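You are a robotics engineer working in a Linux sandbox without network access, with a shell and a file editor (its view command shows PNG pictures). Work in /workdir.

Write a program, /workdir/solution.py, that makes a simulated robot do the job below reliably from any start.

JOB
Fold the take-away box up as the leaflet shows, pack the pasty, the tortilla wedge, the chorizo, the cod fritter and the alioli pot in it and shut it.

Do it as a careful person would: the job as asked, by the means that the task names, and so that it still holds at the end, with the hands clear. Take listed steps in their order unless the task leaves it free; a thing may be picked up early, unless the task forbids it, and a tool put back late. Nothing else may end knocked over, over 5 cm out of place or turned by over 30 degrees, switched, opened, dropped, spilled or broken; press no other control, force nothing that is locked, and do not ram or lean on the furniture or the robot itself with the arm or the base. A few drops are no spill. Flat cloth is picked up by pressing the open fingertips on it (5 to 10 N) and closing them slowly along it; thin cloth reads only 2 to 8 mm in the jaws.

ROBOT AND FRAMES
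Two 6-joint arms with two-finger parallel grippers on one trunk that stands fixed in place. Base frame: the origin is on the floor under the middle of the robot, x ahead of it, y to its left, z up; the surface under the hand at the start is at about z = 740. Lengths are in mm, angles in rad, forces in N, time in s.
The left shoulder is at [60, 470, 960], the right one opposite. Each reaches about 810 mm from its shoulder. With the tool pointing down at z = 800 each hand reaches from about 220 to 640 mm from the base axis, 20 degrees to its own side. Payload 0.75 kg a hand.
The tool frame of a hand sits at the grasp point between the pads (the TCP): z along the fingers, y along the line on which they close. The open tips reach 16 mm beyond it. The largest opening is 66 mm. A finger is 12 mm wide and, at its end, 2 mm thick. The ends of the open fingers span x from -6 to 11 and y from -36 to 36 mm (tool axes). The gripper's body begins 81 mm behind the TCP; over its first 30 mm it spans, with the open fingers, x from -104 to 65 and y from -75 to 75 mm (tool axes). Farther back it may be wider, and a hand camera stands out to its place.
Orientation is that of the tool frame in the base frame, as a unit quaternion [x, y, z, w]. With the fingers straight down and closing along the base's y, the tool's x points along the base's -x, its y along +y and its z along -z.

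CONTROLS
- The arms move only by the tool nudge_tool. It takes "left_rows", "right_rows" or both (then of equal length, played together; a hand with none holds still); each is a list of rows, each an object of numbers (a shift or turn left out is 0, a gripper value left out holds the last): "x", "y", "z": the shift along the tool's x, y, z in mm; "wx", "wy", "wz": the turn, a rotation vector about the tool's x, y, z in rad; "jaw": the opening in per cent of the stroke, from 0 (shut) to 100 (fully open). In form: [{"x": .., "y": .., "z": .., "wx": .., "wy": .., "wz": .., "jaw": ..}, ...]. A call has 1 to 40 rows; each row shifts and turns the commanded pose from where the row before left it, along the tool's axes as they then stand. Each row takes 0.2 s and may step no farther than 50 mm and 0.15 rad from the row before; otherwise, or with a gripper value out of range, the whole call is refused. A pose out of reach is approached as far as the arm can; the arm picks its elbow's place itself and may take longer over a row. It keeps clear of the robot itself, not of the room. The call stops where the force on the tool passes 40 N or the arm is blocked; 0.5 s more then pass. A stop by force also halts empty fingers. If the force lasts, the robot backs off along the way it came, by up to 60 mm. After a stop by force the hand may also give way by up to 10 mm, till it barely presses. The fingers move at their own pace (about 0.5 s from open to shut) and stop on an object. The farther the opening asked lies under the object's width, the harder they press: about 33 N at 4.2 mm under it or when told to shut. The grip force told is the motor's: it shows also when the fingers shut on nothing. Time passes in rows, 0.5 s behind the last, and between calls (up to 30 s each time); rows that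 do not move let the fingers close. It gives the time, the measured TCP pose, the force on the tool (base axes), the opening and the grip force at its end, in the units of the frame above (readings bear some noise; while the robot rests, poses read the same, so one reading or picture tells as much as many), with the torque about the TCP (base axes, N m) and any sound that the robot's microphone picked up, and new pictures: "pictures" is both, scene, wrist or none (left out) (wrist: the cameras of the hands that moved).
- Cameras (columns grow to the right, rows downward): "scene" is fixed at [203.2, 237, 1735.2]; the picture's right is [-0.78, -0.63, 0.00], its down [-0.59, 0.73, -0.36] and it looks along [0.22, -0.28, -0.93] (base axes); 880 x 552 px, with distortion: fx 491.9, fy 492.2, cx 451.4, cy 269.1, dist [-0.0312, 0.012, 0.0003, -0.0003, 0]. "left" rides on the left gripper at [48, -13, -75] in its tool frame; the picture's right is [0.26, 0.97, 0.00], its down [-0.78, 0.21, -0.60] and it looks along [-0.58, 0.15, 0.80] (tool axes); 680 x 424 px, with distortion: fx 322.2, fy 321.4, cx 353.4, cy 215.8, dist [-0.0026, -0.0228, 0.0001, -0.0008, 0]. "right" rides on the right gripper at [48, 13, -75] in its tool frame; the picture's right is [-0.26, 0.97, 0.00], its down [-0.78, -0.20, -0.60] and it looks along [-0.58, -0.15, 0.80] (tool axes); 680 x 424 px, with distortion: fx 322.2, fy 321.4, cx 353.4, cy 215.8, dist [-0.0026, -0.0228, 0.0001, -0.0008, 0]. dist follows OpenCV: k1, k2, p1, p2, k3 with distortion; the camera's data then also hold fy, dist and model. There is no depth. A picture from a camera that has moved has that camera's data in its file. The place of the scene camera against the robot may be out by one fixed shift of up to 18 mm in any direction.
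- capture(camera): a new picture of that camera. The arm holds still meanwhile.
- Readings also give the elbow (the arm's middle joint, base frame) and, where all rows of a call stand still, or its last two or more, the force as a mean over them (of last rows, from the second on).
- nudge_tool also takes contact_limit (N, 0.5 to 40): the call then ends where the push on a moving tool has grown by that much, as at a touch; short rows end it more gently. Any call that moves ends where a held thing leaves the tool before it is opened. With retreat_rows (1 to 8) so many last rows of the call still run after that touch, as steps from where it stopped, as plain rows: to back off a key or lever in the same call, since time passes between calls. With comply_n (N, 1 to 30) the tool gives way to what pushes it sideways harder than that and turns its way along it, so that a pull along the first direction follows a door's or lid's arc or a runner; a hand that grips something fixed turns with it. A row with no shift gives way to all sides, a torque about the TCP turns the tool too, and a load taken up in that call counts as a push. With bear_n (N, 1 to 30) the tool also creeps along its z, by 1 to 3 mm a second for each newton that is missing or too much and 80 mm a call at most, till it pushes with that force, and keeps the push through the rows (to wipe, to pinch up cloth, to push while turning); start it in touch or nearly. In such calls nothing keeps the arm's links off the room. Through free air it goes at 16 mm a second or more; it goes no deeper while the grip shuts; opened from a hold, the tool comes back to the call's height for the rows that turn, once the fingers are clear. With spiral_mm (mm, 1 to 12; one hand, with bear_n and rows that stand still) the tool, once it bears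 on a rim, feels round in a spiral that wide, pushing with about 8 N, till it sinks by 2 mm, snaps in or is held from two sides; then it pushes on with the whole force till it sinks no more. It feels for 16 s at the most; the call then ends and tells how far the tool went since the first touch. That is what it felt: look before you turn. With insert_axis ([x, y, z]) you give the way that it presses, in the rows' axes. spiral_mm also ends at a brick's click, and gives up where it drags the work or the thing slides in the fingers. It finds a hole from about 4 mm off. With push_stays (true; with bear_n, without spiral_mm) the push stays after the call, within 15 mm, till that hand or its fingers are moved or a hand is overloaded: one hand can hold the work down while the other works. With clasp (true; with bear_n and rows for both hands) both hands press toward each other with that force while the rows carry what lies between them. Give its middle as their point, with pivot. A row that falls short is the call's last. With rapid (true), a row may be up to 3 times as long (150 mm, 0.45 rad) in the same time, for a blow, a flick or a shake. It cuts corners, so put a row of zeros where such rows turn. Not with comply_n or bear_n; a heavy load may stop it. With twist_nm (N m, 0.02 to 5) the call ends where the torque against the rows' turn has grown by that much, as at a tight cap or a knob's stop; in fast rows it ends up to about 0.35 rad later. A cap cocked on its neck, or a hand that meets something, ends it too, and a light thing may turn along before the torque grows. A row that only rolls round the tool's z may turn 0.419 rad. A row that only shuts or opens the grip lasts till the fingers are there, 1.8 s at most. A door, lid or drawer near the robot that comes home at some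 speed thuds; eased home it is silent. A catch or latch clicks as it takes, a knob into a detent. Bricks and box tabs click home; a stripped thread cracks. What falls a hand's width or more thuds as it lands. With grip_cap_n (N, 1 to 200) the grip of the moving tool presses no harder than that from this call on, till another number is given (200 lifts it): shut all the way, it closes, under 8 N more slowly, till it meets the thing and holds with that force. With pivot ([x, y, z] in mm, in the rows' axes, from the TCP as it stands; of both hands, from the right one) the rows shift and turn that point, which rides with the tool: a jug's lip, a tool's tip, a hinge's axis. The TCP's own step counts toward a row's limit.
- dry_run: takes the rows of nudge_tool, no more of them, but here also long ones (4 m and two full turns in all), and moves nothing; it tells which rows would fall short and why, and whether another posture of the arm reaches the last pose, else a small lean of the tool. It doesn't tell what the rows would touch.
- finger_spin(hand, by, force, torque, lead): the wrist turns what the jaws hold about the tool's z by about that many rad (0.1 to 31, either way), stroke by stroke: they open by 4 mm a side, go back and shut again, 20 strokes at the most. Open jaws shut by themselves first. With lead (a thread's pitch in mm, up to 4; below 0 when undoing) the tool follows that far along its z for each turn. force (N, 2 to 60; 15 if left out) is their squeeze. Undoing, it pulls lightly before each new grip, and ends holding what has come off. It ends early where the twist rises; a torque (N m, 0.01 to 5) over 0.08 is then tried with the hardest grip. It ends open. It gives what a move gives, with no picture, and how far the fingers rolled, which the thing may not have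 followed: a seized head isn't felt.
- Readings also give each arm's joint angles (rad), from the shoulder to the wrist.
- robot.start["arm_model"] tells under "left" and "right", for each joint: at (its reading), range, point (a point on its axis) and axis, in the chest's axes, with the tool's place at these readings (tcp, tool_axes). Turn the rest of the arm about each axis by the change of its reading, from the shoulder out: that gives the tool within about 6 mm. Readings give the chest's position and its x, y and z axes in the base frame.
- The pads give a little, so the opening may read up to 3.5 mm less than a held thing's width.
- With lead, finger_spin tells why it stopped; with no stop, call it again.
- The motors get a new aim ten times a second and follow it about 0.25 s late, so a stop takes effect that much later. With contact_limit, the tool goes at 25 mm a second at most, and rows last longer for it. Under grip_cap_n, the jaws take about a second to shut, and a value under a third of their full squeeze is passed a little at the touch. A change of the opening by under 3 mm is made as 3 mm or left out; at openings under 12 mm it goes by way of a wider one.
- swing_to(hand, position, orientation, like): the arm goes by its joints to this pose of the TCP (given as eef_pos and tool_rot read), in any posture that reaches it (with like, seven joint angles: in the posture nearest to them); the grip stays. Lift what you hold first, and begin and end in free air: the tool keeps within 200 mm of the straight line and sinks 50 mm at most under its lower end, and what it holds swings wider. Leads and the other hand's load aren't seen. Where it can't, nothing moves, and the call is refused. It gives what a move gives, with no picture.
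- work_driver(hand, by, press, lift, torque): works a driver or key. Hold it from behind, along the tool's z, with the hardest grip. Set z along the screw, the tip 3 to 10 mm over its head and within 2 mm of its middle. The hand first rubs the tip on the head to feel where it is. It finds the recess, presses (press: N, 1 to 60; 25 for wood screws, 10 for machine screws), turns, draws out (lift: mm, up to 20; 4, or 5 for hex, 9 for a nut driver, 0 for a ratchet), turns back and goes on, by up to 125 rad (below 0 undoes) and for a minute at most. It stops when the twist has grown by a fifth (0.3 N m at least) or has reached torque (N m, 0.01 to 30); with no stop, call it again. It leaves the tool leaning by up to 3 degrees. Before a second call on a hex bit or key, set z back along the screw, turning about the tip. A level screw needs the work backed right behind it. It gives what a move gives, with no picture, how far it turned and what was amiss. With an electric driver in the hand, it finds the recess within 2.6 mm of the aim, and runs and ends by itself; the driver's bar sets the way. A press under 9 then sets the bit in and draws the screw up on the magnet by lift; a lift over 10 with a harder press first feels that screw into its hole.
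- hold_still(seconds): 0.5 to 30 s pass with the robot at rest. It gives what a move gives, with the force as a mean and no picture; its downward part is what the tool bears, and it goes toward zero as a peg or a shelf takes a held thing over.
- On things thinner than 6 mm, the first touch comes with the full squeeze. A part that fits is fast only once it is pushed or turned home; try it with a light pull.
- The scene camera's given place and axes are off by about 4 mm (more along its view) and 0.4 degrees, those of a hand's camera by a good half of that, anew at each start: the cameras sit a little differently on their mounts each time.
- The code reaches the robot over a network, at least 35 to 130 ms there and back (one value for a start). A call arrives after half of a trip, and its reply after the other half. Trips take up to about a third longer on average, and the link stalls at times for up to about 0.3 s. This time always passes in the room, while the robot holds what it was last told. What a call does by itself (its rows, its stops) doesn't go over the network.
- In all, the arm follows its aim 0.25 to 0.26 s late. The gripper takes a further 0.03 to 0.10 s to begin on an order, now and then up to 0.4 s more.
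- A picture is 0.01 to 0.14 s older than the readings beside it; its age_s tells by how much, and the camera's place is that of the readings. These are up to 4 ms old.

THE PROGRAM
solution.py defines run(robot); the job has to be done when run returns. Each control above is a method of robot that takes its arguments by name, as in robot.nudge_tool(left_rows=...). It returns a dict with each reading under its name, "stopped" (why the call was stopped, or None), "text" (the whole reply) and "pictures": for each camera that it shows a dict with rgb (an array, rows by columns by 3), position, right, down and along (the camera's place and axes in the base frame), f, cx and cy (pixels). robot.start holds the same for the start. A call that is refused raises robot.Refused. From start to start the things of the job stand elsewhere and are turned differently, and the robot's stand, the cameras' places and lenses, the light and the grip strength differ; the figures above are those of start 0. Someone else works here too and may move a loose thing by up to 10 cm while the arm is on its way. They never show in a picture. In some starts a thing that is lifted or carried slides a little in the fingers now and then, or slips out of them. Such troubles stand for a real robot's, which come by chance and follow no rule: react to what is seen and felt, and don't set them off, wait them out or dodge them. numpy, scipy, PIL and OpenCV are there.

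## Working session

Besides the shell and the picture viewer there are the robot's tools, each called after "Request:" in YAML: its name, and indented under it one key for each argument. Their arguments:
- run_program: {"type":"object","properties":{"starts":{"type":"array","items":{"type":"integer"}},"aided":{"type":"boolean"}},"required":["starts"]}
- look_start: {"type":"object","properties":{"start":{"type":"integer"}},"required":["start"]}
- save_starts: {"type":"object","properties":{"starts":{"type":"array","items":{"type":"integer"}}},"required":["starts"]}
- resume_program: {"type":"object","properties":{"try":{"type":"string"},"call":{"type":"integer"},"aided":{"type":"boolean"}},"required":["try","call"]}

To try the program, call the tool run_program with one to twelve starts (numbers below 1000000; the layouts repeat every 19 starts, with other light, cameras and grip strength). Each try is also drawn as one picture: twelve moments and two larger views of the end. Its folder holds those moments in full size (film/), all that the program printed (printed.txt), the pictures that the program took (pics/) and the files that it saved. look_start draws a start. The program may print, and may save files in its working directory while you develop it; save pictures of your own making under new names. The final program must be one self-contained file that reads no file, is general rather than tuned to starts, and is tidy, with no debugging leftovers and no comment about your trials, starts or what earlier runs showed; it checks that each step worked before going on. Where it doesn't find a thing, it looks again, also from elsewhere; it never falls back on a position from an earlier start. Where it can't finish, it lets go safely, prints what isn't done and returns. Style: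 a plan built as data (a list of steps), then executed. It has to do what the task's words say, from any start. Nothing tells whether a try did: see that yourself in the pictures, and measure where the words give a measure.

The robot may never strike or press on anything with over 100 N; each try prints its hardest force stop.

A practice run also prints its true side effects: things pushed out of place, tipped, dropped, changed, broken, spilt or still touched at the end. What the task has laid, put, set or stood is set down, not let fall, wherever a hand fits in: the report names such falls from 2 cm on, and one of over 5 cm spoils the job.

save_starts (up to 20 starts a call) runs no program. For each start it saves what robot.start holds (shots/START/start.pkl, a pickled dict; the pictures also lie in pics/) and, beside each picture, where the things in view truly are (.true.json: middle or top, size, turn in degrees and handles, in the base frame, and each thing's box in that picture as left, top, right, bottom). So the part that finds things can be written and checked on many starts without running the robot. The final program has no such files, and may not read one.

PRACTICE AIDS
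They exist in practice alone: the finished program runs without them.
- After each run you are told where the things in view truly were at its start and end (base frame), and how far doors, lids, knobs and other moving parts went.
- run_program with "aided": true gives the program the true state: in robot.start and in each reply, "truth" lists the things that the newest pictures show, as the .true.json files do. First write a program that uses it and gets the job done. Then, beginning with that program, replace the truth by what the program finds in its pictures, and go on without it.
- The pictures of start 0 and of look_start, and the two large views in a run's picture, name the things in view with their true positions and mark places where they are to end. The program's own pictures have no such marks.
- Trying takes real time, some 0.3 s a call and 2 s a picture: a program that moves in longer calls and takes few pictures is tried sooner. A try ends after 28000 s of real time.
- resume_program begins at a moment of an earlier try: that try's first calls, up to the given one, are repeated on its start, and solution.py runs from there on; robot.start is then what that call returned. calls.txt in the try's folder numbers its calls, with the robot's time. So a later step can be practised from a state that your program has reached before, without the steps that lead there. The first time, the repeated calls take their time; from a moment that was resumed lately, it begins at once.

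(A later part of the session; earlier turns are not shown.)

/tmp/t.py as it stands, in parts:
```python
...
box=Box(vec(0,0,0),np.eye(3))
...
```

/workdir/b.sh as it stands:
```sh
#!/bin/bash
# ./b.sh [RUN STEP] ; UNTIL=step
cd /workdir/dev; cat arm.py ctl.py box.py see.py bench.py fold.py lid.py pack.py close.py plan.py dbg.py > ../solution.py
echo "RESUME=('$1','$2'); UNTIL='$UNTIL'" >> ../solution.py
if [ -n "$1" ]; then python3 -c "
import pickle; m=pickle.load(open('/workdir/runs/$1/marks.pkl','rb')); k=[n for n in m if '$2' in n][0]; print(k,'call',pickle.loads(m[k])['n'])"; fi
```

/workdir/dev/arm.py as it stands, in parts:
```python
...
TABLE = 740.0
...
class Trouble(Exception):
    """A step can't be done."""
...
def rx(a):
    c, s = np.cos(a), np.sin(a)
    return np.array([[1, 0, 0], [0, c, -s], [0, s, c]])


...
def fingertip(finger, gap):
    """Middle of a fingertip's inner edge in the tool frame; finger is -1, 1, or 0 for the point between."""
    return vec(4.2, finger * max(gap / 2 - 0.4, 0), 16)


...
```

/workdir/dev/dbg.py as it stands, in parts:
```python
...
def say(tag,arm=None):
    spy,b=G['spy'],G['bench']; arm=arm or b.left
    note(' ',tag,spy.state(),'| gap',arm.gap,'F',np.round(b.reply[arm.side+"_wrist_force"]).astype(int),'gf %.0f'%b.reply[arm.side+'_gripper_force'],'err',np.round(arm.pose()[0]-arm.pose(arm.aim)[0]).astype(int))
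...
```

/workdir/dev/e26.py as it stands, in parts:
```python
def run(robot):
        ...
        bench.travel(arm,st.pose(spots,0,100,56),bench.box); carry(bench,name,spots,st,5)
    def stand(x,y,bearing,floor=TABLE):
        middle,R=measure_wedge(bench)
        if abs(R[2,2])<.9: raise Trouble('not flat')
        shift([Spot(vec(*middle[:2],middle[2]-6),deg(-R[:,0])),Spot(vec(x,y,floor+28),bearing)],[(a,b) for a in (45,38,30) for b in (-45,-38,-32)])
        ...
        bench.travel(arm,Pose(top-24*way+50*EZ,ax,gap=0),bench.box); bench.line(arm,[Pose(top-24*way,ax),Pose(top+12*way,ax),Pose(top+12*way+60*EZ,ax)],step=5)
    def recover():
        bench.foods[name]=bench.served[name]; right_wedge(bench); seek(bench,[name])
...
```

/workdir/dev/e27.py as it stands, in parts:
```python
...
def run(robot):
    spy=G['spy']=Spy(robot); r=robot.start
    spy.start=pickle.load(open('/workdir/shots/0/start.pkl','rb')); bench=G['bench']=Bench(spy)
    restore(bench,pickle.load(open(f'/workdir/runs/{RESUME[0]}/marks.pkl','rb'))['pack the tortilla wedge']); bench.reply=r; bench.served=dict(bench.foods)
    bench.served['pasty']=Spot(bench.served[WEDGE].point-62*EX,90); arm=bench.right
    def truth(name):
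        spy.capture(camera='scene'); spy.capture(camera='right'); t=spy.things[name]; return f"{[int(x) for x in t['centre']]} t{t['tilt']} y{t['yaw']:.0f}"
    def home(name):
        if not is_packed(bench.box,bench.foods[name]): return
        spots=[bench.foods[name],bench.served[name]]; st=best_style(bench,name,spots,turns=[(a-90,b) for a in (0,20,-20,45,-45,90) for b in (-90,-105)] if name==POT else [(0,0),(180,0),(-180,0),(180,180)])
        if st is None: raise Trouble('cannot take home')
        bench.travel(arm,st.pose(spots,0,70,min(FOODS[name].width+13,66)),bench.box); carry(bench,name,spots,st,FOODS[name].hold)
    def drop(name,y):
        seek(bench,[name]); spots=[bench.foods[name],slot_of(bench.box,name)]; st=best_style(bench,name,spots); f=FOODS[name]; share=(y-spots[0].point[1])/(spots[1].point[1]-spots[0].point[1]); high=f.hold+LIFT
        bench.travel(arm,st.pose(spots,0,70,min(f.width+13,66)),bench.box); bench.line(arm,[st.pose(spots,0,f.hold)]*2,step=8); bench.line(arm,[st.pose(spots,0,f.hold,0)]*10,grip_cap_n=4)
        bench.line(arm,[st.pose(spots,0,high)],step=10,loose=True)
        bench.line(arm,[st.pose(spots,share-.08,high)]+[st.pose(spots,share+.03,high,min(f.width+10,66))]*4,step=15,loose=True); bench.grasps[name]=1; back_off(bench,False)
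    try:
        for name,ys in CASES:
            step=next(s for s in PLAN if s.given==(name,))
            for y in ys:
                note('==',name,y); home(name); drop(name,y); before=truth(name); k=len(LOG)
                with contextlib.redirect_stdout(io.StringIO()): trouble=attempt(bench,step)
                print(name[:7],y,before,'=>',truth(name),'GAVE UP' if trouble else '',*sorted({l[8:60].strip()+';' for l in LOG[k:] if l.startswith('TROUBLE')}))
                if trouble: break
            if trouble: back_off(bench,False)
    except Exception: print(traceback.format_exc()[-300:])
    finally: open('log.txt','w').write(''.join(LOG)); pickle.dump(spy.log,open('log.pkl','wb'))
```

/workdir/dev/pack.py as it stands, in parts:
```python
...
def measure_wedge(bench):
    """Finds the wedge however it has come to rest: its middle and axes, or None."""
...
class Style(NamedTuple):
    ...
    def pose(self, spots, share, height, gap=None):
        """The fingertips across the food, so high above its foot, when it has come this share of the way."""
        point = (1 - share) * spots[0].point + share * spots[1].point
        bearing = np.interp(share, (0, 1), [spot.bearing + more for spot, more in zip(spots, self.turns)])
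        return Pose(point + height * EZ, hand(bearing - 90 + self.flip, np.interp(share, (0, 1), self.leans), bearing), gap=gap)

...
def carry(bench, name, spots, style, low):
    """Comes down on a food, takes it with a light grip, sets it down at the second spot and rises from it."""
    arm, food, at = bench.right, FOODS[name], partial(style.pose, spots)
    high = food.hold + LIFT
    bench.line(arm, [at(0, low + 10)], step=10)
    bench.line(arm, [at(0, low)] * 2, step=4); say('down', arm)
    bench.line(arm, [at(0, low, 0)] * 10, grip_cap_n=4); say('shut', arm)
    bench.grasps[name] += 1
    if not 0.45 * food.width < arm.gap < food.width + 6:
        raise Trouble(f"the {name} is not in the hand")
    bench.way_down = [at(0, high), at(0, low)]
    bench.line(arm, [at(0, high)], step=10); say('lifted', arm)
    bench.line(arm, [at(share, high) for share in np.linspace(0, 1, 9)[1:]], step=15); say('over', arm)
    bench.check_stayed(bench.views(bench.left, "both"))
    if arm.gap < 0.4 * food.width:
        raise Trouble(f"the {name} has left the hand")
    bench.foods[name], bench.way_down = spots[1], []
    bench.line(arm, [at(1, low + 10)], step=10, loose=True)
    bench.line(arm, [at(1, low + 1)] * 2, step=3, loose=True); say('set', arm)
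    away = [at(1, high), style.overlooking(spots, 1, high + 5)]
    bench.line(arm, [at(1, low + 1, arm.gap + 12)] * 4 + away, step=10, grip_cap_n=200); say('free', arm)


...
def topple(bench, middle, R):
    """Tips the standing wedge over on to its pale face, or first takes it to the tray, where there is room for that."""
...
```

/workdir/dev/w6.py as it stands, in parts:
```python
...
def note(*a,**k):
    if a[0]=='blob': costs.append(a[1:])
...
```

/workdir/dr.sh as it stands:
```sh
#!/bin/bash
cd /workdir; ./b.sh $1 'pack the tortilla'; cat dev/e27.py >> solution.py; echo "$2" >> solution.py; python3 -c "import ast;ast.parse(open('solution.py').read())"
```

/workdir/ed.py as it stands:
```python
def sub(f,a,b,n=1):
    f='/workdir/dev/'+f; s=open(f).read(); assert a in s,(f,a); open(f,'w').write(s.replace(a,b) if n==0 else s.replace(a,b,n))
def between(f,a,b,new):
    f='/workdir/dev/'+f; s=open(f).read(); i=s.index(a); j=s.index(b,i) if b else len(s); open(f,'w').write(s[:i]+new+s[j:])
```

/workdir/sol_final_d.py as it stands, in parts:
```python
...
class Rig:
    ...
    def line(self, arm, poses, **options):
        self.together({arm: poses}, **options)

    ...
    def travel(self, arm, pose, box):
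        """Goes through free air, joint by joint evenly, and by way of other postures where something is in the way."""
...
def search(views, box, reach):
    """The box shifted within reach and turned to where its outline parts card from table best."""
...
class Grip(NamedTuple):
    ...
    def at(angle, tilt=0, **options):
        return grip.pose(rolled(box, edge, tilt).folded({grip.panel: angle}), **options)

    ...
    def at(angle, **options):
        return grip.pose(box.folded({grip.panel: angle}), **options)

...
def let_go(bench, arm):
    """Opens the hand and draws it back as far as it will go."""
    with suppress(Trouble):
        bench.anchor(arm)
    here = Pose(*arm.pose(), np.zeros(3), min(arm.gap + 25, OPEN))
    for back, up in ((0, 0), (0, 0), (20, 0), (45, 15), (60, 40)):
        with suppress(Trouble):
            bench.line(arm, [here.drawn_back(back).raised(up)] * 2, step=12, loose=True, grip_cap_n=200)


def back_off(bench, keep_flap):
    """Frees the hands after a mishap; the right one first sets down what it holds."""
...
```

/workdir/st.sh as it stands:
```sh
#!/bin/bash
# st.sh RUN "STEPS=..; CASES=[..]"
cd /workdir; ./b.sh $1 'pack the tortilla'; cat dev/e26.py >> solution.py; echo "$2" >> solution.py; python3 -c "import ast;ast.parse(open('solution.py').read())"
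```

View /workdir/runs/126_start320/film.png

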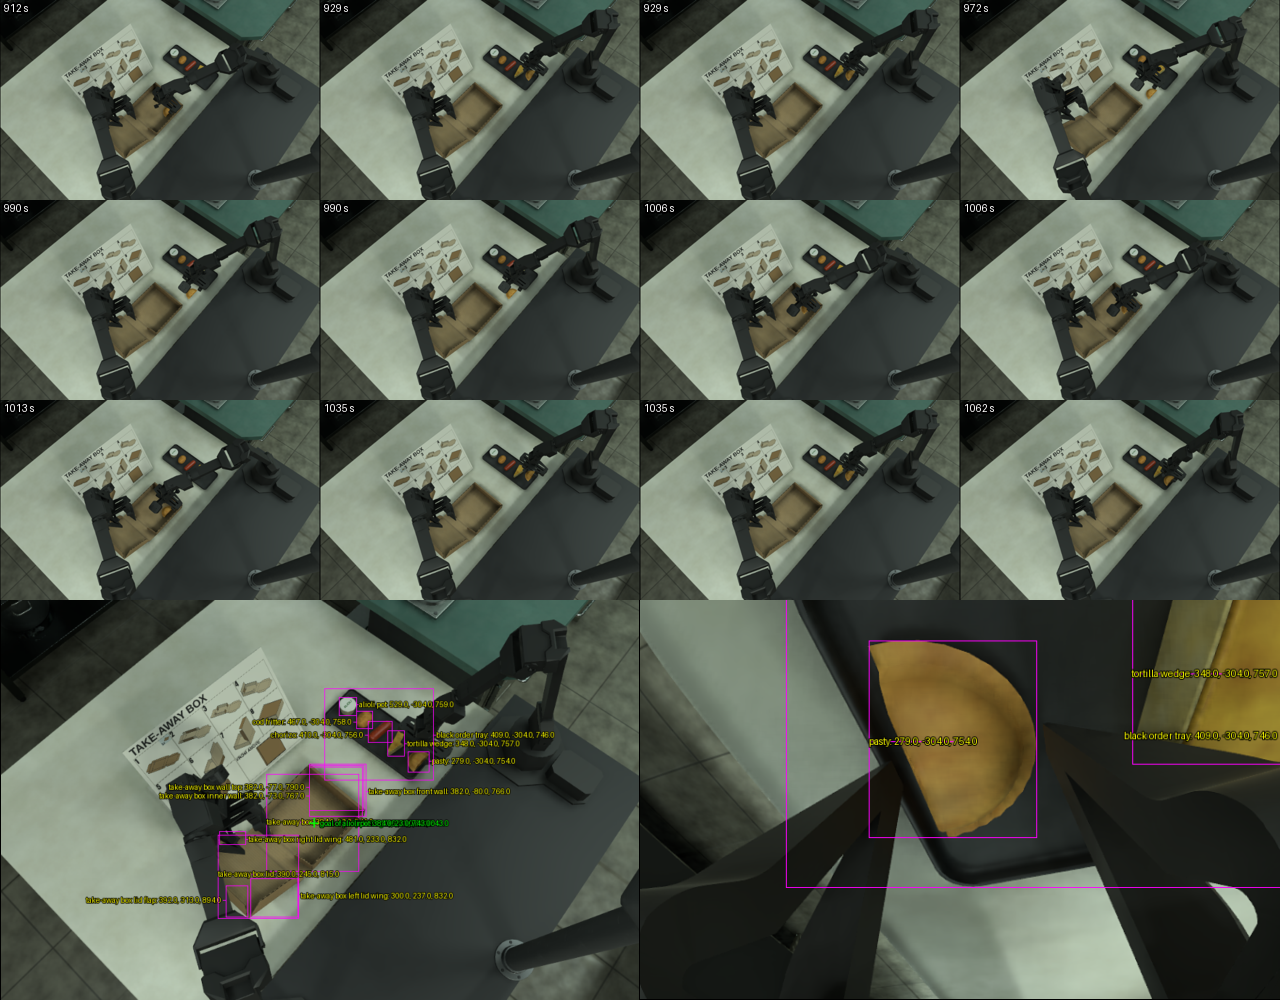

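```bash
cd /workdir && python3 - <<'EOF'
import re,glob,collections,numpy as np
S=collections.defaultdict(list)
for f in sorted(glob.glob('runs/108_*/log.txt')+glob.glob('runs/118_*/log.txt')+glob.glob('runs/094_*/log.txt')+glob.glob('runs/101_*/log.txt')):
    step=''
    for l in open(f):
        if l.startswith('=='): step=l
        m=re.search(r' down #.*F \[(.*?)\].*err \[(.*?)\]',l)
        if m and 'pack' in step: S[step.split('#')[0][12:]].append((int(m[1].split()[2]),int(m[2].split()[2])))
for k,v in S.items(): v=np.array(v); print(k,len(v),'Fz top',np.sort(v[:,0])[-6:],'held-up top',np.sort(v[:,1])[-6:],'low',np.sort(v[:,1])[:3])
EOF
python3 - <<'EOF'
import os; os.chdir('/workdir')
import sys; sys.path.insert(0,'.')
from ed import *
sub('pack.py','''    bench.line(arm, [at(0, low)] * 2, step=4); say('down', arm)
''','''    with suppress(Trouble):
        bench.line(arm, [at(0, low)] * 2, step=4)
    p, R = arm.pose(); say('down', arm)
    if (p + R @ fingertip(0, 0) - at(0, low).point)[2] > 4:  # a fingertip stands on the rim of the tray
        bench.line(arm, [at(0, low + 12)] + [at(0, low + 12, arm.gap - 8)] * 3 + [at(0, low)] * 2, step=4); say('down again', arm)
''')
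sub('e27.py','''        bench.travel(arm,st.pose(spots,0,70,min(f.width+13,66)),bench.box); bench.line(arm,[st.pose(spots,0,f.hold)]*2,step=8); bench.line(arm,[st.pose(spots,0,f.hold,0)]*10,grip_cap_n=4)
        bench.line(arm,[st.pose(spots,0,high)],step=10,loose=True)
        bench.line(arm,[st.pose(spots,share-.08,high)]+[st.pose(spots,share+.03,high,min(f.width+10,66))]*4,step=15,loose=True); bench.grasps[name]=1; back_off(bench,False)
''','''        bench.travel(arm,st.pose(spots,0,70,min(f.width+13,66)),bench.box); line=bench.line
        def cut(arm,poses,**k):
            if k.get('step')!=15: return line(arm,poses,**k)
            line(arm,[st.pose(spots,share-.08,high)]+[st.pose(spots,share+.03,high,min(f.width+10,66))]*4,step=15,loose=True); raise Trouble('dropped')
        bench.line=cut
        try: carry(bench,name,spots,st,f.hold)
        except Trouble as e: note('staged',e)
        del bench.line; bench.way_down=[]; bench.grasps[name]=1; back_off(bench,False)
''')
sub('e27.py',"note('==',name,y); home(name); drop(name,y); before=truth(name); k=len(LOG)","""note('==',name,y)
                try: home(name); drop(name,y)
                except Trouble as e: print('staging:',str(e)[:50]); back_off(bench,False)
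                before=truth(name); k=len(LOG)""")
EOF
./dr.sh 108_start320 "CASES=[('pasty',(-110,-85,-65)),(WEDGE,(-105,-85,-65)),('chorizo',(-170,-110,-85,-65)),('cod fritter',(-170,-95,-70,-20)),(POT,(-170,-20,-95,-70))]"
```

```text
pasty  35 Fz top [4 4 5 6 6 6] held-up top [1 1 1 1 1 2] low [-2 -1 -1]
tortilla wedge  33 Fz top [4 4 4 4 4 7] held-up top [1 1 1 1 1 2] low [-2 -2 -2]
chorizo  32 Fz top [4 4 4 4 4 5] held-up top [0 0 0 0 1 1] low [-3 -2 -2]
cod fritter  31 Fz top [7 7 7 7 8 9] held-up top [0 0 1 1 1 1] low [-2 -2 -2]
alioli pot  31 Fz top [4 4 4 4 4 4] held-up top [1 2 2 2 3 4] low [-5 -4 -4]
pack the tortilla wedge call 321
```

Request:
resume_program:
  try: "108_start320"
  call: 321
  aided: true

```text
start 320: the program ran to its end; ended at 2460 s after 833 calls; force stops 0; side effects: tapas tray was pushed out of place; picture: runs/127_start320/film.png
truly, at the start (base frame, mm): take-away box middle [420.0, 213.0, 741.0], turned 169.0 degrees; pasty middle [278.0, -305.0, 754.0], turned -86.0 degrees; take-away box inside top [419.0, 212.0, 743.0], turned 169.0 degrees; tortilla wedge middle [340.0, -305.0, 757.0], turned -90.0 degrees; chorizo middle [402.0, -305.0, 756.0], turned -96.0 degrees; cod fritter middle [460.0, -305.0, 758.0], turned -82.0 degrees; alioli pot middle [522.0, -305.0, 759.0], turned -90.0 degrees; take-away box right back ear middle [278.0, 113.0, 741.0], turned to 0.0 degrees (shut 90.0, open 0.0); take-away box right lid wing middle [265.0, -11.0, 741.0], turned to 0.0 degrees (shut 90.0, open 0.0); take-away box back wall middle [396.0, 90.0, 741.0], turned to -0.0 degrees (shut 90.0, open 0.0); take-away box lid middle [374.0, -29.0, 741.0], turned to 0.0 degrees (shut 90.0, open 0.0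); black order tray middle [400.0, -305.0, 746.0], turned -90.0 degrees; take-away box lid flap middle [353.0, -143.0, 741.0], turned to 0.0 degrees (shut 90.0, open 0.0); take-away box right side middle [301.0, 236.0, 741.0], turned to 0.0 degrees (shut 90.0, open 0.0); take-away box left lid wing middle [483.0, -52.0, 741.0], turned to 0.0 degrees (shut 90.0, open 0.0); take-away box left back ear middle [515.0, 68.0, 741.0], turned to 0.0 degrees (shut 90.0, open 0.0)
truly, at the end (base frame, mm): take-away box middle [455.0, -196.0, 741.0], turned -4.0 degrees; pasty middle [399.0, -230.0, 753.0], turned 86.0 degrees; take-away box inside top [455.0, -194.0, 743.0], turned -4.0 degrees; tortilla wedge middle [500.0, -236.0, 756.0], turned 84.0 degrees; chorizo middle [447.0, -213.0, 755.0], turned -99.0 degrees; cod fritter middle [501.0, -146.0, 757.0], turned -97.0 degrees; alioli pot middle [394.0, -31.0, 759.0], turned -75.0 degrees; take-away box left back ear middle [391.0, -90.0, 766.0], turned to 82.2 degrees (shut 90.0, open 0.0); take-away box left lid wing middle [377.0, 58.0, 766.0], turned to 86.1 degrees (shut 90.0, open 0.0); take-away box left side middle [358.0, -190.0, 766.0], turned to 88.7 degrees (shut 90.0, open 0.0); take-away box back wall middle [463.0, -70.0, 741.0], turned to 0.0 degrees (shut 90.0, open 0.0); take-away box lid middle [470.0, 50.0, 747.0], turned to 3.1 degrees (shut 90.0, open 0.0); take-away box right back ear middle [531.0, -101.0, 766.0], turned to 87.7 degrees (shut 90.0, open 0.0); take-away box lid flap middle [476.0, 151.0, 771.0], turned to 69.6 degrees (shut 90.0, open 0.0); take-away box right lid wing middle [562.0, 46.0, 766.0], turned to 90.3 degrees (shut 90.0, open 0.0); take-away box wall top middle [449.0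, -294.0, 790.0], turned to 80.7 degrees (shut 90.0, open 0.0)
truly, parts that move: take-away box right back ear turns from 90 (shut) to 0 (open) degrees: 0 at the start, 0 to 87.7 on the way, 87.7 at the end; take-away box right lid wing turns from 90 (shut) to 0 (open) degrees: 0 at the start, 0 to 90.4 on the way, 90.3 at the end; take-away box back wall turns from 90 (shut) to 0 (open) degrees: -0 at the start, -0 to 15.4 on the way, 0 at the end; take-away box lid turns from 90 (shut) to 0 (open) degrees: 0 at the start, 0 to 24.4 on the way, 3.1 at the end; take-away box lid flap turns from 90 (shut) to 0 (open) degrees: 0 at the start, 0 to 69.9 on the way, 69.6 at the end; take-away box right side turns from 90 (shut) to 0 (open) degrees: 0 at the start, 0 to 88.7 on the way, 88.7 at the end; take-away box left lid wing turns from 90 (shut) to 0 (open) degrees: 0 at the start, 0 to 95.9 on the way, 86.1 at the end; take-away box left back ear turns from 90 (shut) to 0 (open) degrees: 0 at the start, 0 to 82.4 on the way, 82.2 at the end
pasty -110 [315, -124, 750] t0 y-91 => [336, -12, 753] t0 y-91 
pasty -85 [311, -110, 750] t0 y-71 => [337, -11, 753] t0 y-91  stopped in row 3 (right hand): the held thing left t;
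pasty -65 [371, -108, 750] t180 y-127 => [337, 2, 753] t180 y88  the box has been moved;
tortill -105 [393, -127, 753] t0 y-90 => [422, 7, 756] t0 y-92 
tortill -85 [404, -117, 753] t0 y147 => [423, -5, 756] t0 y86 
tortill -65 [351, -197, 753] t0 y137 => [421, -2, 756] t0 y88 
chorizo -170 [396, -197, 752] t0 y-96 => [376, 24, 755] t0 y-94 
chorizo -110 [389, -122, 752] t0 y-96 => [378, 26, 755] t0 y-94 
chorizo -85 [390, -117, 752] t0 y-96 => [377, 27, 755] t0 y-95 
chorizo -65 [388, -101, 772] t39 y-98 => [377, 20, 755] t0 y-94 
cod fri -170 [456, -202, 754] t0 y-86 => [428, 91, 757] t0 y-95 
staging: cannot take home
cod fri -95 [428, 91, 757] t0 y-95 => [428, 91, 757] t0 y-95 
staging: cannot take home
cod fri -70 [428, 91, 757] t0 y-95 => [428, 91, 757] t0 y-95 
staging: cannot take home
cod fri -20 [428, 91, 757] t0 y-95 => [428, 91, 757] t0 y-95 
alioli  -170 [484, -202, 755] t0 y-78 => [340, 90, 758] t0 y-34 
alioli  -20 [393, -30, 758] t0 y-80 => [393, -30, 758] t0 y-80 
staging: the alioli pot has left the hand
alioli  -95 [395, -30, 758] t0 y-76 => [395, -30, 758] t0 y-76 
staging: the box has been moved
alioli  -70 [394, -31, 759] t3 y-75 => [394, -31, 759] t3 y-75
```

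```bash
cd /workdir; sed -n '/== alioli pot -170/,$p' runs/127_start320/log.txt | sed 's/blob [^;]*; //g; s/ y-\?[0-9]* t[0-9]* .*| gap/ gap/' | grep -v "^  look\|^pot score" | cut -c1-130 | sed -n '10,42p'; grep -c "down again" runs/127_start320/log.txt;  sed -n '/== pasty -85/,/== tort/p' runs/127_start320/log.txt | sed 's/blob [^;]*; //g; s/ y-\?[0-9]* t[0-9]* .*| gap/ gap/' | grep "==\|down\|shut\|over\|TROUB\|staged\|food" | cut -c1-110
```

```text
  food alioli pot [ 481.2 -200. ] 90 d [-2.8  2. ] -12 z 755
Style(flip=180, leans=(18, 18), turns=(-90, -45)) 0.7945771332984277
  food alioli pot [ 480.2 -199. ] 90 d [-3.8  3. ] -12 z 755
  close alioli pot [-2.  1.  0.]
  down #1053 box [383, 39, 741] gap 62.1 F [-6 -4  3] gf 0 err [2 0 0]
  shut #1054 box [383, 39, 741] gap 44.9 F [-3 -3  4] gf 3 err [3 0 0]
  lifted #1055 box [383, 39, 741] gap 44.9 F [ 2  0 -7] gf 3 err [ 2 -1 -1]
  over #1056 box [383, 39, 741] gap 44.9 F [ -7 -13   0] gf 3 err [-2 -2  1]
  approach 301/1
  set #1059 box [383, 39, 741] gap 43.0 F [ -4 -11   4] gf 4 err [-2 -4 -4]
  free #1060 box [381, 40, 741] gap 66.0 F [ 7 17 -2] gf 0 err [-1 -1 -1]
  food alioli pot [338.3  89.7] 90 d [-1.7 -0.3] -56 z 758
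== alioli pot -20
Style(flip=180, leans=(25, 25), turns=(-70, -105)) 0.75
  down #1066 box [381, 40, 741] gap 62.1 F [ -6 -13   3] gf 0 err [-2 -2 -4]
  shut #1067 box [381, 40, 741] gap 44.2 F [-1 -6  3] gf 3 err [ 0 -1 -4]
  lifted #1068 box [381, 40, 741] gap 44.2 F [ 2  3 -6] gf 3 err [0 0 0]
  over #1069 box [381, 40, 741] gap 44.2 F [-2 -2 -1] gf 4 err [ 2 -1  2]
  approach 330/25
  set #1072 box [381, 40, 741] gap 44.2 F [1 0 3] gf 4 err [-1 -2 -1]
  free #1073 box [381, 40, 741] gap 66.0 F [ 9  5 -4] gf 0 err [-1  1 -1]
  food alioli pot [ 521.2 -305. ] 90 d [0.2 1. ] -21 z 759
Style(flip=180, leans=(18, 18), turns=(-90, -45)) 0.7945771332984277
  down #1078 box [381, 40, 741] gap 62.1 F [1 0 4] gf 0 err [-1  1  0]
  shut #1079 box [381, 40, 741] gap 44.4 F [0 0 5] gf 4 err [-1  0 -1]
  lifted #1080 box [381, 40, 741] gap 44.2 F [ 2  2 -7] gf 4 err [-1  1 -1]
staged dropped
  food alioli pot [392.2 -30. ] 90 d [-0.8  0. ] -10 z 758
Style(flip=0, leans=(10, 10), turns=(-90, -45)) -0.31666666666666665
== alioli pot -95
Style(flip=180, leans=(0, 0), turns=(0, -90)) 1.0
  down #1110 box [381, 40, 741] gap 62.7 F [-1 -6 12] gf 3 err [12 -4 10]
  down again #1111 box [381, 40, 741] gap 54.7 F [-2 -2 17] gf 0 err [ 6  0 12]
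4
== pasty -85
  down #379 box [382, 21, 741] gap 51.7 F [ 1 -1  6] gf 0 err [-2  0 -2]
  shut #380 box [384, 22, 741] gap 38.6 F [1 2 9] gf 4 err [-4  0 -2]
  over #382 box [384, 22, 741] gap 38.2 F [ 5  4 -4] gf 3 err [1 0 0]
  food pasty [ 279.2 -302.6] 89 d [0.2 0.4] -0 z 754
  down #391 box [384, 22, 741] gap 52.9 F [-4 -4 38] gf 3 err [1 2 6]
  down again #392 box [384, 22, 741] gap 45.1 F [0 0 4] gf 0 err [1 1 0]
  shut #393 box [384, 22, 741] gap 38.1 F [ 0  2 13] gf 5 err [ 0  1 -1]
staged dropped
  food pasty [ 305.7 -111.9] 109 d [-5.3 -1.9] -0 z 750
  food pasty [ 311.6 -110.7] 113 d [ 0.6 -0.7] 4 z 750
  down #422 box [384, 24, 741] gap 51.7 F [ 0 -2  3] gf 0 err [ 1 -1  0]
  shut #423 box [384, 24, 741] gap 37.9 F [2 2 4] gf 4 err [ 1 -2 -1]
TROUBLE stopped in row 3 (right hand): the held thing left the tool; the commanded pose is now the measured on
  food pasty [ 323.8 -125.7] 104 d [-3.2  1.3] -2 z 750
  food pasty [ 326.2 -123.1] 105 d [-0.8  3.9] -1 z 750
  down #451 box [384, 24, 741] gap 51.9 F [-2 -1  3] gf 0 err [ 1 -2 -1]
  shut #452 box [384, 24, 741] gap 38.1 F [-3 -4  3] gf 3 err [ 1 -2 -2]
  over #454 box [384, 24, 741] gap 38.1 F [-6 -9  1] gf 3 err [ 0 -1  0]
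  food pasty [335.6  -8.7] 90 d [-1.4  2.3] 1 z 753
== pasty -65
  down #464 box [383, 24, 741] gap 52.0 F [1 0 3] gf 0 err [ 1 -2  0]
  shut #465 box [383, 24, 741] gap 37.9 F [0 1 7] gf 5 err [ 0 -2 -2]
  over #467 box [383, 24, 741] gap 37.7 F [ 6  5 -4] gf 5 err [3 1 0]
  food pasty [ 277.2 -304.7] 90 d [-0.8  0.3] -0 z 754
  down #476 box [383, 24, 741] gap 52.9 F [-5 -4 38] gf 3 err [0 1 7]
  down again #477 box [383, 24, 741] gap 44.7 F [1 0 5] gf 0 err [1 0 1]
  shut #478 box [383, 24, 741] gap 37.7 F [0 1 4] gf 5 err [1 0 0]
staged dropped
  food pasty [ 376.4 -102.6] 56 d [5.4 5.4] 3 z 750
  food pasty [ 374.  -104.6] 53 d [3.  3.4] -0 z 750
  down #507 box [384, 32, 741] gap 51.7 F [-4 -4  3] gf 0 err [1 2 1]
  shut #508 box [384, 32, 741] gap 36.4 F [-4 -4  2] gf 6 err [0 3 1]
  over #510 box [384, 32, 741] gap 36.4 F [-4 -7  2] gf 5 err [1 1 1]
TROUBLE the box has been moved
  food pasty [ 371.4 -113. ] 55 d [1.4 1. ] 1 z 750
  food pasty [ 371.4 -111.9] 54 d [1.4 2.1] -0 z 750
  down #535 box [385, 37, 741] gap 52.0 F [-4 -6  4] gf 0 err [2 1 2]
  shut #536 box [385, 37, 741] gap 36.0 F [-4 -3  4] gf 5 err [2 1 1]
  over #538 box [385, 37, 741] gap 35.7 F [ -6 -11   1] gf 4 err [ 1  0 -2]
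  food pasty [334.8   0.2] 89 d [-2.2 -1.8] 1 z 753
== tortilla wedge -105
```

View /workdir/runs/127_start320/film.png

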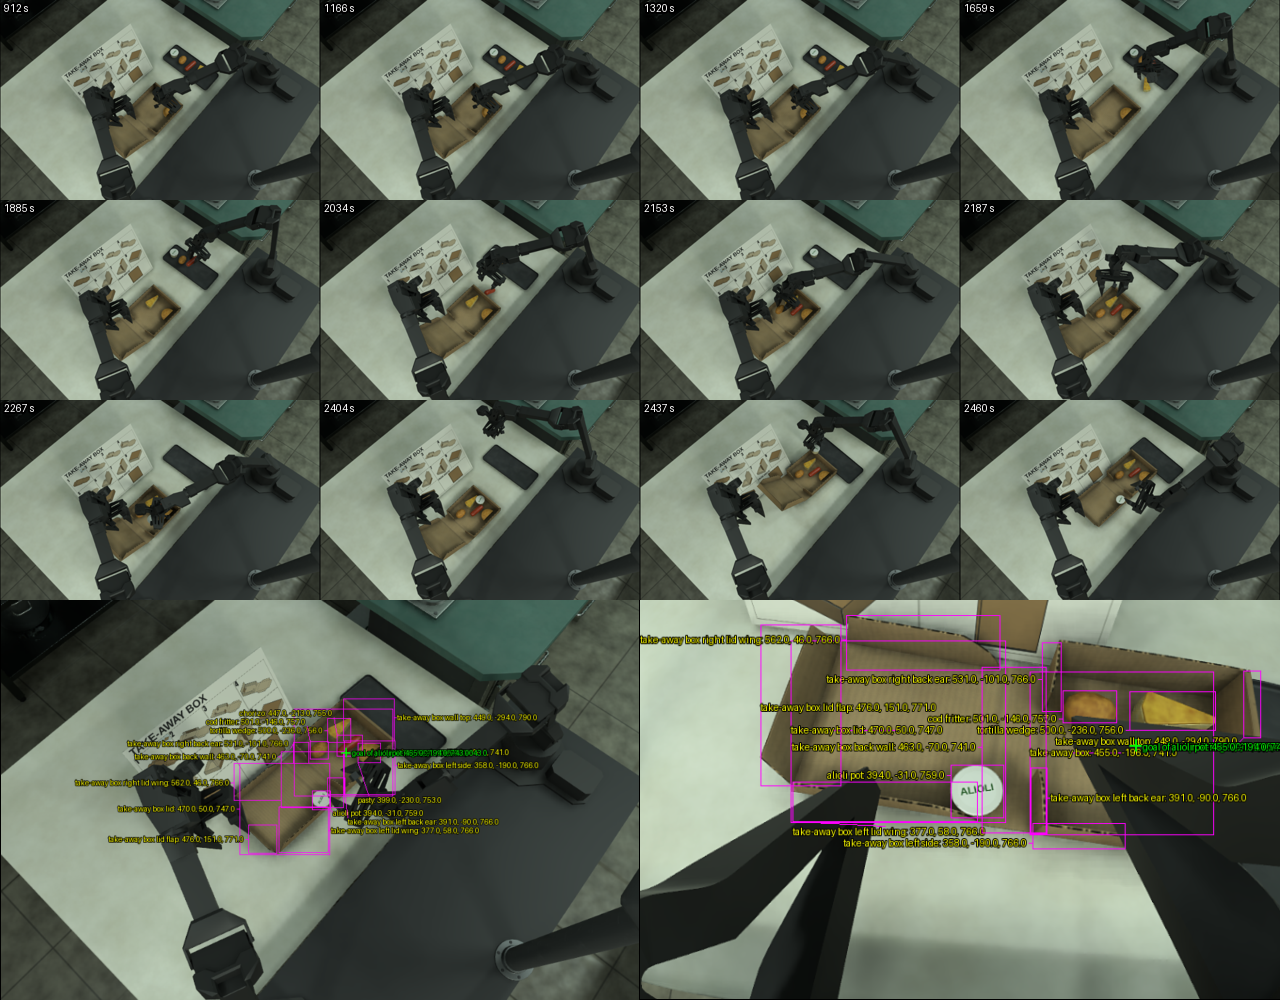

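```bash
cd /workdir && python3 - <<'EOF'
from ed import *
sub('e26.py',"    def recover():","""    def flip():
        middle,R=measure_wedge(bench); topple(bench,middle,R@rx(np.pi))
    def recover():""")
sub('e26.py',"    def stand(x,y,bearing,floor=TABLE):\n","    def stand(x,y,bearing,floor=TABLE):\n        if x<150: x,y=bench.box.p[0]+x,bench.box.p[1]+y\n")
EOF
for s in 424 425 426 427 428 429; do grep -m1 "food tortilla" runs/118_start$s/log.txt | sed 's/.*food/food/' | cut -c1-50; done; ./st.sh 118_start426 "STEPS=5; CASES=[('stand',25,-148,-90),('recover',),('home',-90),('stand',10,-135,-60),('recover',),('home',-90),('stand',25,-150,-90),('flip',),('again',),('finish',)]"
```

```text
food tortilla wedge [ 444.8 -257.1] 91 d [ 4.8 -2.
food tortilla wedge [ 395.9 -304. ] 76 d [5.9 1. ]
food tortilla wedge [ 337.1 -264.9] 89 d [-2.9 -9.
food tortilla wedge [ 438.  -213.6] 90 d [-2.  -8.
food tortilla wedge [ 391.5 -209.9] 90 d [ 1.5 -4.
food tortilla wedge [ 392.5 -303.9] 76 d [2.5 1.1]
pack the tortilla wedge call 309
```

```bash
cd /workdir && ./st.sh 118_start424 "STEPS=5; CASES=[('stand',25,-148,-90),('recover',),('home',-90),('stand',10,-140,-60),('recover',),('home',-90),('stand',25,-150,-90),('flip',),('again',),('finish',)]"; ./st.sh 118_start427 "STEPS=5; CASES=[]"; grep -c TROUBLE runs/118_start424/log.txt runs/118_start427/log.txt runs/118_start428/log.txt; grep -m1 "food tortilla" runs/118_start428/log.txt | tail -c 60; ./st.sh 118_start427 "STEPS=5; CASES=[('stand',25,-132,-90),('recover',),('home',-90),('stand',10,-128,-60),('recover',),('home',-90),('stand',30,-130,-90),('flip',),('again',),('finish',)]"
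```

```text
pack the tortilla wedge call 365
pack the tortilla wedge call 316
runs/118_start424/log.txt:2
runs/118_start427/log.txt:0
runs/118_start428/log.txt:2
ood tortilla wedge [ 391.5 -209.9] 90 d [ 1.5 -4.9] 0 z 757
pack the tortilla wedge call 316
```

Request:
resume_program:
  try: "118_start427"
  call: 316
  aided: true

```text
start 427: the program ran to its end; ended at 1741 s after 340 calls; force stops 0; side effects: none; picture: runs/128_start427/film.png
truly, at the start (base frame, mm): take-away box middle [500.0, 295.0, 741.0], turned 180.0 degrees; pasty middle [378.0, -205.0, 754.0], turned -86.0 degrees; take-away box inside top [500.0, 293.0, 743.0], turned 180.0 degrees; tortilla wedge middle [440.0, -205.0, 757.0], turned -90.0 degrees; chorizo middle [502.0, -205.0, 756.0], turned -96.0 degrees; cod fritter middle [560.0, -205.0, 758.0], turned -82.0 degrees; alioli pot middle [622.0, -205.0, 759.0], turned -90.0 degrees; take-away box right back ear middle [380.0, 169.0, 741.0], turned to 0.0 degrees (shut 90.0, open 0.0); take-away box right lid wing middle [389.0, 45.0, 741.0], turned to 0.0 degrees (shut 90.0, open 0.0); black order tray middle [500.0, -205.0, 746.0], turned -90.0 degrees; take-away box back wall middle [500.0, 169.0, 741.0], turned to -0.0 degrees (shut 90.0, open 0.0); take-away box lid flap middle [500.0, -68.0, 741.0], turned to 0.0 degrees (shut 90.0, open 0.0); take-away box lid middle [500.0, 48.0, 741.0], turned to 0.0 degrees (shut 90.0, open 0.0); take-away box right side middle [379.0, 295.0, 741.0], turned to 0.0 degrees (shut 90.0, open 0.0); take-away box left lid wing middle [611.0, 45.0, 741.0], turned to 0.0 degrees (shut 90.0, open 0.0); take-away box left back ear middle [620.0, 169.0, 741.0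], turned to 0.0 degrees (shut 90.0, open 0.0)
truly, at the end (base frame, mm): take-away box middle [377.0, 29.0, 741.0], turned -1.0 degrees; take-away box inside top [377.0, 31.0, 743.0], turned -1.0 degrees; take-away box lid middle [377.0, 36.0, 789.0], turned to 92.8 degrees (shut 90.0, open 0.0); take-away box left lid wing middle [286.0, 35.0, 770.0], turned to 94.2 degrees (shut 90.0, open 0.0); take-away box left side middle [280.0, 31.0, 766.0], turned to 89.5 degrees (shut 90.0, open 0.0); take-away box back wall middle [379.0, 132.0, 766.0], turned to 87.4 degrees (shut 90.0, open 0.0); take-away box wall top middle [375.0, -70.0, 790.0], turned to 80.8 degrees (shut 90.0, open 0.0); take-away box left front ear middle [307.0, -68.0, 766.0], turned to 89.6 degrees (shut 90.0, open 0.0); take-away box right lid wing middle [467.0, 31.0, 770.0], turned to 93.9 degrees (shut 90.0, open 0.0); take-away box lid flap middle [375.0, -61.0, 769.0], turned to 86.9 degrees (shut 90.0, open 0.0); take-away box inner wall middle [375.0, -66.0, 767.0], turned to 98.3 degrees (shut 90.0, open 0.0); take-away box right side middle [473.0, 27.0, 766.0], turned to 89.5 degrees (shut 90.0, open 0.0); black order tray middle [506.0, -224.0, 746.0], turned -84.0 degrees; take-away box front wall middle [375.0, -73.0, 766.0], turned to 89.5 degrees (shut 90.0, open 0.0)
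truly, parts that move: take-away box right back ear turns from 90 (shut) to 0 (open) degrees: 0 at the start, -7.6 to 155.4 on the way, 89.4 at the end; take-away box right lid wing turns from 90 (shut) to 0 (open) degrees: 0 at the start, 0 to 158.9 on the way, 93.9 at the end; take-away box back wall turns from 90 (shut) to 0 (open) degrees: -0 at the start, -0 to 90.5 on the way, 87.4 at the end; take-away box lid flap turns from 90 (shut) to 0 (open) degrees: 0 at the start, -9.6 to 135.5 on the way, 86.9 at the end; take-away box lid turns from 90 (shut) to 0 (open) degrees: 0 at the start, 0 to 93.3 on the way, 92.8 at the end; take-away box right side turns from 90 (shut) to 0 (open) degrees: 0 at the start, 0 to 139.5 on the way, 89.5 at the end; take-away box left lid wing turns from 90 (shut) to 0 (open) degrees: 0 at the start, 0 to 159.1 on the way, 94.2 at the end; take-away box left back ear turns from 90 (shut) to 0 (open) degrees: 0 at the start, -0.9 to 149.5 on the way, 89.4 at the end
stand [25, -132, -90] -> [416, -122, 778] tilt 90 top 821
recover [] -> [441, -263, 764] tilt 11 top 786
home [-90] -> [442, -206, 757] tilt 0 top 770
stand [10, -128, -60] TROUBLE the box has been moved [397, -115, 832] tilt 90 top 873
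recover [] -> [445, -211, 757] tilt 0 top 770
home [-90] TROUBLE the box has been moved [439, -204, 817] tilt 0 top 831
stand [30, -130, -90] TROUBLE the box has been moved [410, -116, 835] tilt 90 top 875
flip [] -> [450, -252, 757] tilt 0 top 770
again [] -> [450, -252, 757] tilt 0 top 770
Trying to pack the tortilla wedge: the box has been moved.
finish [] -> [418, 0, 756] tilt 0 top 769
```

```bash
cd /workdir; sed 's/blob [^;]*; //g; s/ t[0-9]* .*| gap/ gap/' runs/128_start427/log.txt | grep "==\|approach\|over #\|set #\|topp\|TROUB\|paleness\|  look" | cut -c1-90 | head -52
```

```text
== stand [25, -132, -90]
  paleness [  0.  -34.6]
  over #330 box [379, 21, 741] y-181 gap 29.4 F [1 2 2] gf 4 err [ 0 -1  0]
  approach 249/0
  set #333 box [379, 21, 741] y-181 gap 29.4 F [-5 -4  4] gf 3 err [ 3 -3  0]
== recover []
  paleness [ 0.  -1.5]
  over #351 box [379, 21, 741] y-181 gap 25.2 F [-4 -5  0] gf 3 err [ 2 -1  1]
  approach 253/0
  set #354 box [379, 21, 741] y-181 gap 25.2 F [1 0 2] gf 4 err [ 0 -3 -1]
  paleness [7.8 0. ]
  toppled #365 box [379, 21, 741] y-181 gap 0.0 F [ 2  1 -5] gf 26 err [ 3 -1 -1]
  paleness [  0.  -32.6]
== home [-90]
  paleness [  0.  -34.2]
  over #395 box [379, 21, 741] y-181 gap 30.8 F [-8 -6  0] gf 4 err [ 2  0 -3]
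  approach 255/1
  set #398 box [379, 21, 741] y-181 gap 30.5 F [1 0 4] gf 3 err [ 1  0 -3]
== stand [10, -128, -60]
  paleness [  0.  -36.3]
  over #415 box [402, 20, 741] y-189 gap 28.6 F [-8 -3  2] gf 5 err [ 3 -3 -4]
  approach 20/261
== recover []
  paleness [  0.  -35.6]
== home [-90]
  paleness [  0.  -35.5]
  over #453 box [402, 20, 741] y-189 gap 31.1 F [ 4  2 -4] gf 4 err [-1 -1 -1]
  approach 35/264
== stand [30, -130, -90]
  paleness [  0.  -35.4]
  over #478 box [403, 20, 741] y-188 gap 28.8 F [-1  1  2] gf 3 err [ 1  0 -1]
  approach 32/264
== flip []
  paleness [  0.  -35.3]
  toppled #496 box [411, 18, 741] y-186 gap 0.0 F [ 2  0 -5] gf 25 err [1 1 0]
== again []
== finish []
== pack the tortilla wedge
  paleness [  0.  -35.3]
  look #514 401/1 [408.6  17.7] 173.5 d [-2.4 -0.3] -0.5 back=13 lid=22(23) flap=75(77) ns
TROUBLE the box has been moved
  look #527 377/0 [408.8  17.6] 173.5 d [-2.2 -0.4] -0.5 back=13 lid=21(23) flap=75(77) ns
  approach 168/0
  look #539 262/3 [373.7  30.3] 179.3 d [-1.3 -0.7] 0.3 back=13(12) lid=21(23) flap=75(77)
  paleness [  0.  -36.3]
  look #553 255/1 [374.3  29.9] 179.4 d [-0.7 -1.1] 0.4 back=13 lid=21(23) flap=75(77) ns=
  over #561 box [375, 31, 741] y-181 gap 31.9 F [ -9 -10   1] gf 4 err [0 1 1]
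  approach 216/0
  set #564 box [375, 31, 741] y-181 gap 31.9 F [ -7 -10   7] gf 3 err [-2  0  1]
== pack the chorizo
  look #571 264/0 [374.1  29.8] 179.4 d [-1.9 -1.2] 0.4 back=13 lid=21(23) flap=75(77) ns=
  over #579 box [376, 31, 741] y-181 gap 25.8 F [ -7 -10   2] gf 6 err [-1  1  1]
```

View /workdir/runs/128_start427/film.png

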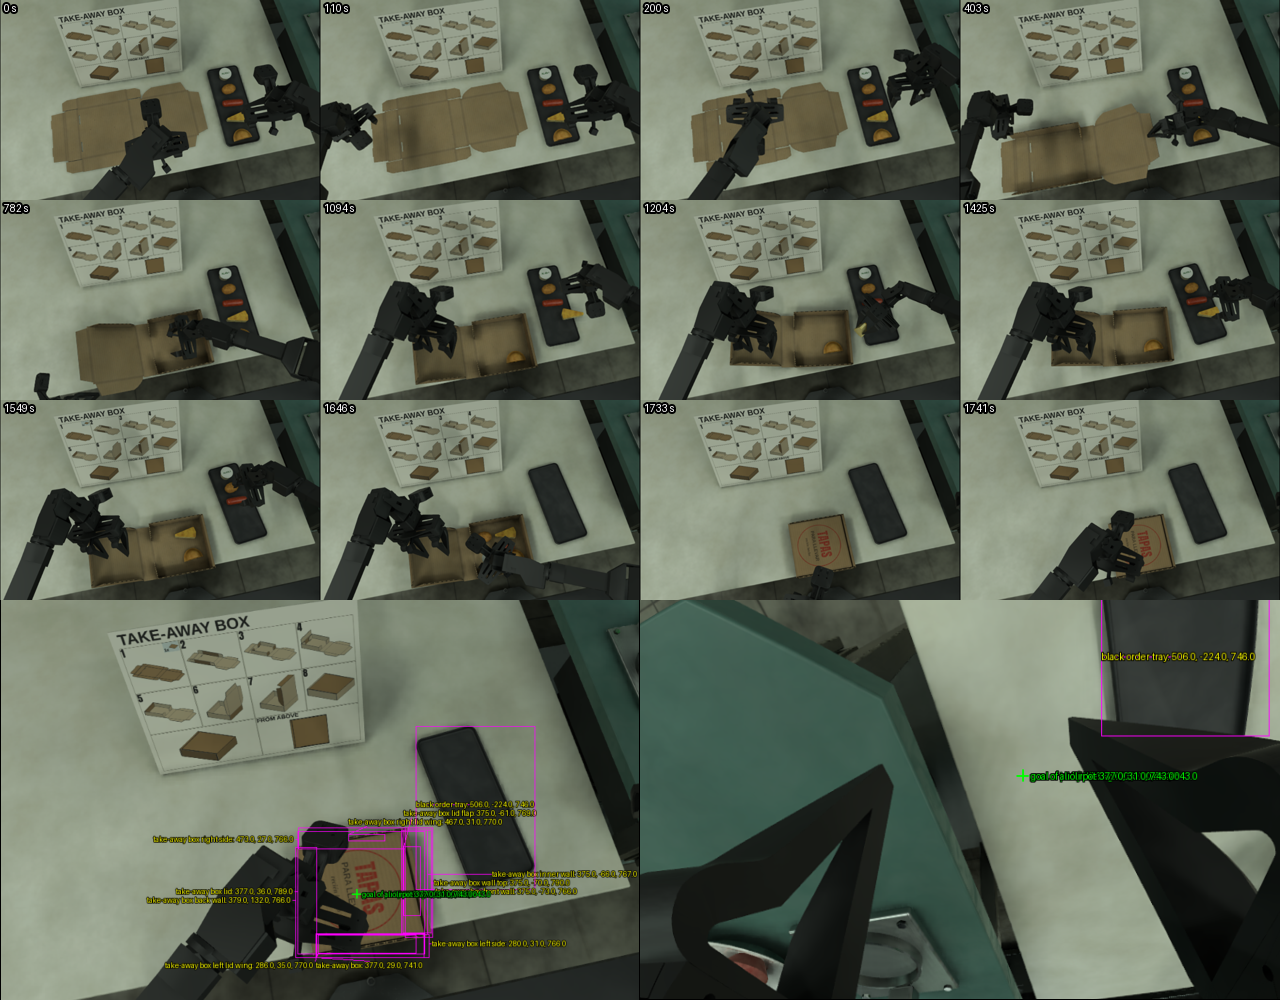

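```bash
cd /workdir && ./st.sh 118_start427 "STEPS=2; CASES=[('stand',25,-132,-90),('flip',),('again',),('finish',)]"
```

```text
pack the tortilla wedge call 316
```

Request:
resume_program:
  try: "118_start427"
  call: 316
  aided: true

```text
start 427: the program ran to its end; ended at 1181 s after 100 calls; force stops 0; side effects: none; picture: runs/129_start427/film.png
truly, at the start (base frame, mm): take-away box middle [500.0, 295.0, 741.0], turned 180.0 degrees; pasty middle [378.0, -205.0, 754.0], turned -86.0 degrees; take-away box inside top [500.0, 293.0, 743.0], turned 180.0 degrees; tortilla wedge middle [440.0, -205.0, 757.0], turned -90.0 degrees; chorizo middle [502.0, -205.0, 756.0], turned -96.0 degrees; cod fritter middle [560.0, -205.0, 758.0], turned -82.0 degrees; alioli pot middle [622.0, -205.0, 759.0], turned -90.0 degrees; take-away box right back ear middle [380.0, 169.0, 741.0], turned to 0.0 degrees (shut 90.0, open 0.0); take-away box right lid wing middle [389.0, 45.0, 741.0], turned to 0.0 degrees (shut 90.0, open 0.0); black order tray middle [500.0, -205.0, 746.0], turned -90.0 degrees; take-away box back wall middle [500.0, 169.0, 741.0], turned to -0.0 degrees (shut 90.0, open 0.0); take-away box lid flap middle [500.0, -68.0, 741.0], turned to 0.0 degrees (shut 90.0, open 0.0); take-away box lid middle [500.0, 48.0, 741.0], turned to 0.0 degrees (shut 90.0, open 0.0); take-away box right side middle [379.0, 295.0, 741.0], turned to 0.0 degrees (shut 90.0, open 0.0); take-away box left lid wing middle [611.0, 45.0, 741.0], turned to 0.0 degrees (shut 90.0, open 0.0); take-away box left back ear middle [620.0, 169.0, 741.0], turned to 0.0 degrees (shut 90.0, open 0.0)
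truly, at the end (base frame, mm): take-away box middle [379.0, 21.0, 741.0], turned -1.0 degrees; pasty middle [331.0, -16.0, 753.0], turned -91.0 degrees; take-away box inside top [379.0, 23.0, 743.0], turned -1.0 degrees; tortilla wedge middle [427.0, -22.0, 756.0], turned 82.0 degrees; chorizo middle [377.0, 8.0, 755.0], turned -94.0 degrees; cod fritter middle [554.0, -206.0, 758.0], turned -82.0 degrees; alioli pot middle [617.0, -206.0, 759.0], turned -90.0 degrees; take-away box wall top middle [377.0, -77.0, 790.0], turned to 80.7 degrees (shut 90.0, open 0.0); take-away box inner wall middle [377.0, -74.0, 767.0], turned to 98.3 degrees (shut 90.0, open 0.0); take-away box left side middle [282.0, 23.0, 766.0], turned to 88.7 degrees (shut 90.0, open 0.0); take-away box right side middle [476.0, 19.0, 766.0], turned to 88.7 degrees (shut 90.0, open 0.0); take-away box front wall middle [376.0, -81.0, 766.0], turned to 89.5 degrees (shut 90.0, open 0.0); take-away box left front ear middle [309.0, -76.0, 766.0], turned to 89.6 degrees (shut 90.0, open 0.0); take-away box right front ear middle [444.0, -79.0, 766.0], turned to 89.7 degrees (shut 90.0, open 0.0); take-away box left back ear middle [311.0, 123.0, 766.0], turned to 85.4 degrees (shut 90.0, open 0.0); take-away box right back ear middle [452.0, 118.0, 766.0], turned to 88.1 degrees (shut 90.0, open 0.0)
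truly, parts that move: take-away box right back ear turns from 90 (shut) to 0 (open) degrees: 0 at the start, 0 to 88.1 on the way, 88.1 at the end; take-away box right lid wing turns from 90 (shut) to 0 (open) degrees: 0 at the start, 0 to 94.4 on the way, 94.4 at the end; take-away box back wall turns from 90 (shut) to 0 (open) degrees: -0 at the start, -0 to 14 on the way, 14 at the end; take-away box lid flap turns from 90 (shut) to 0 (open) degrees: 0 at the start, 0 to 77.2 on the way, 77.2 at the end; take-away box lid turns from 90 (shut) to 0 (open) degrees: 0 at the start, 0 to 25 on the way, 25 at the end; take-away box right side turns from 90 (shut) to 0 (open) degrees: 0 at the start, 0 to 88.7 on the way, 88.7 at the end; take-away box left lid wing turns from 90 (shut) to 0 (open) degrees: 0 at the start, 0 to 94.6 on the way, 94.6 at the end; take-away box left back ear turns from 90 (shut) to 0 (open) degrees: 0 at the start, 0 to 85.4 on the way, 85.4 at the end
stand [25, -132, -90] -> [395, -120, 778] tilt 90 top 821
flip [] -> [396, -141, 766] tilt 158 top 794
again [] -> [396, -141, 766] tilt 158 top 794
finish [] -> [427, -22, 756] tilt 180 top 769
```

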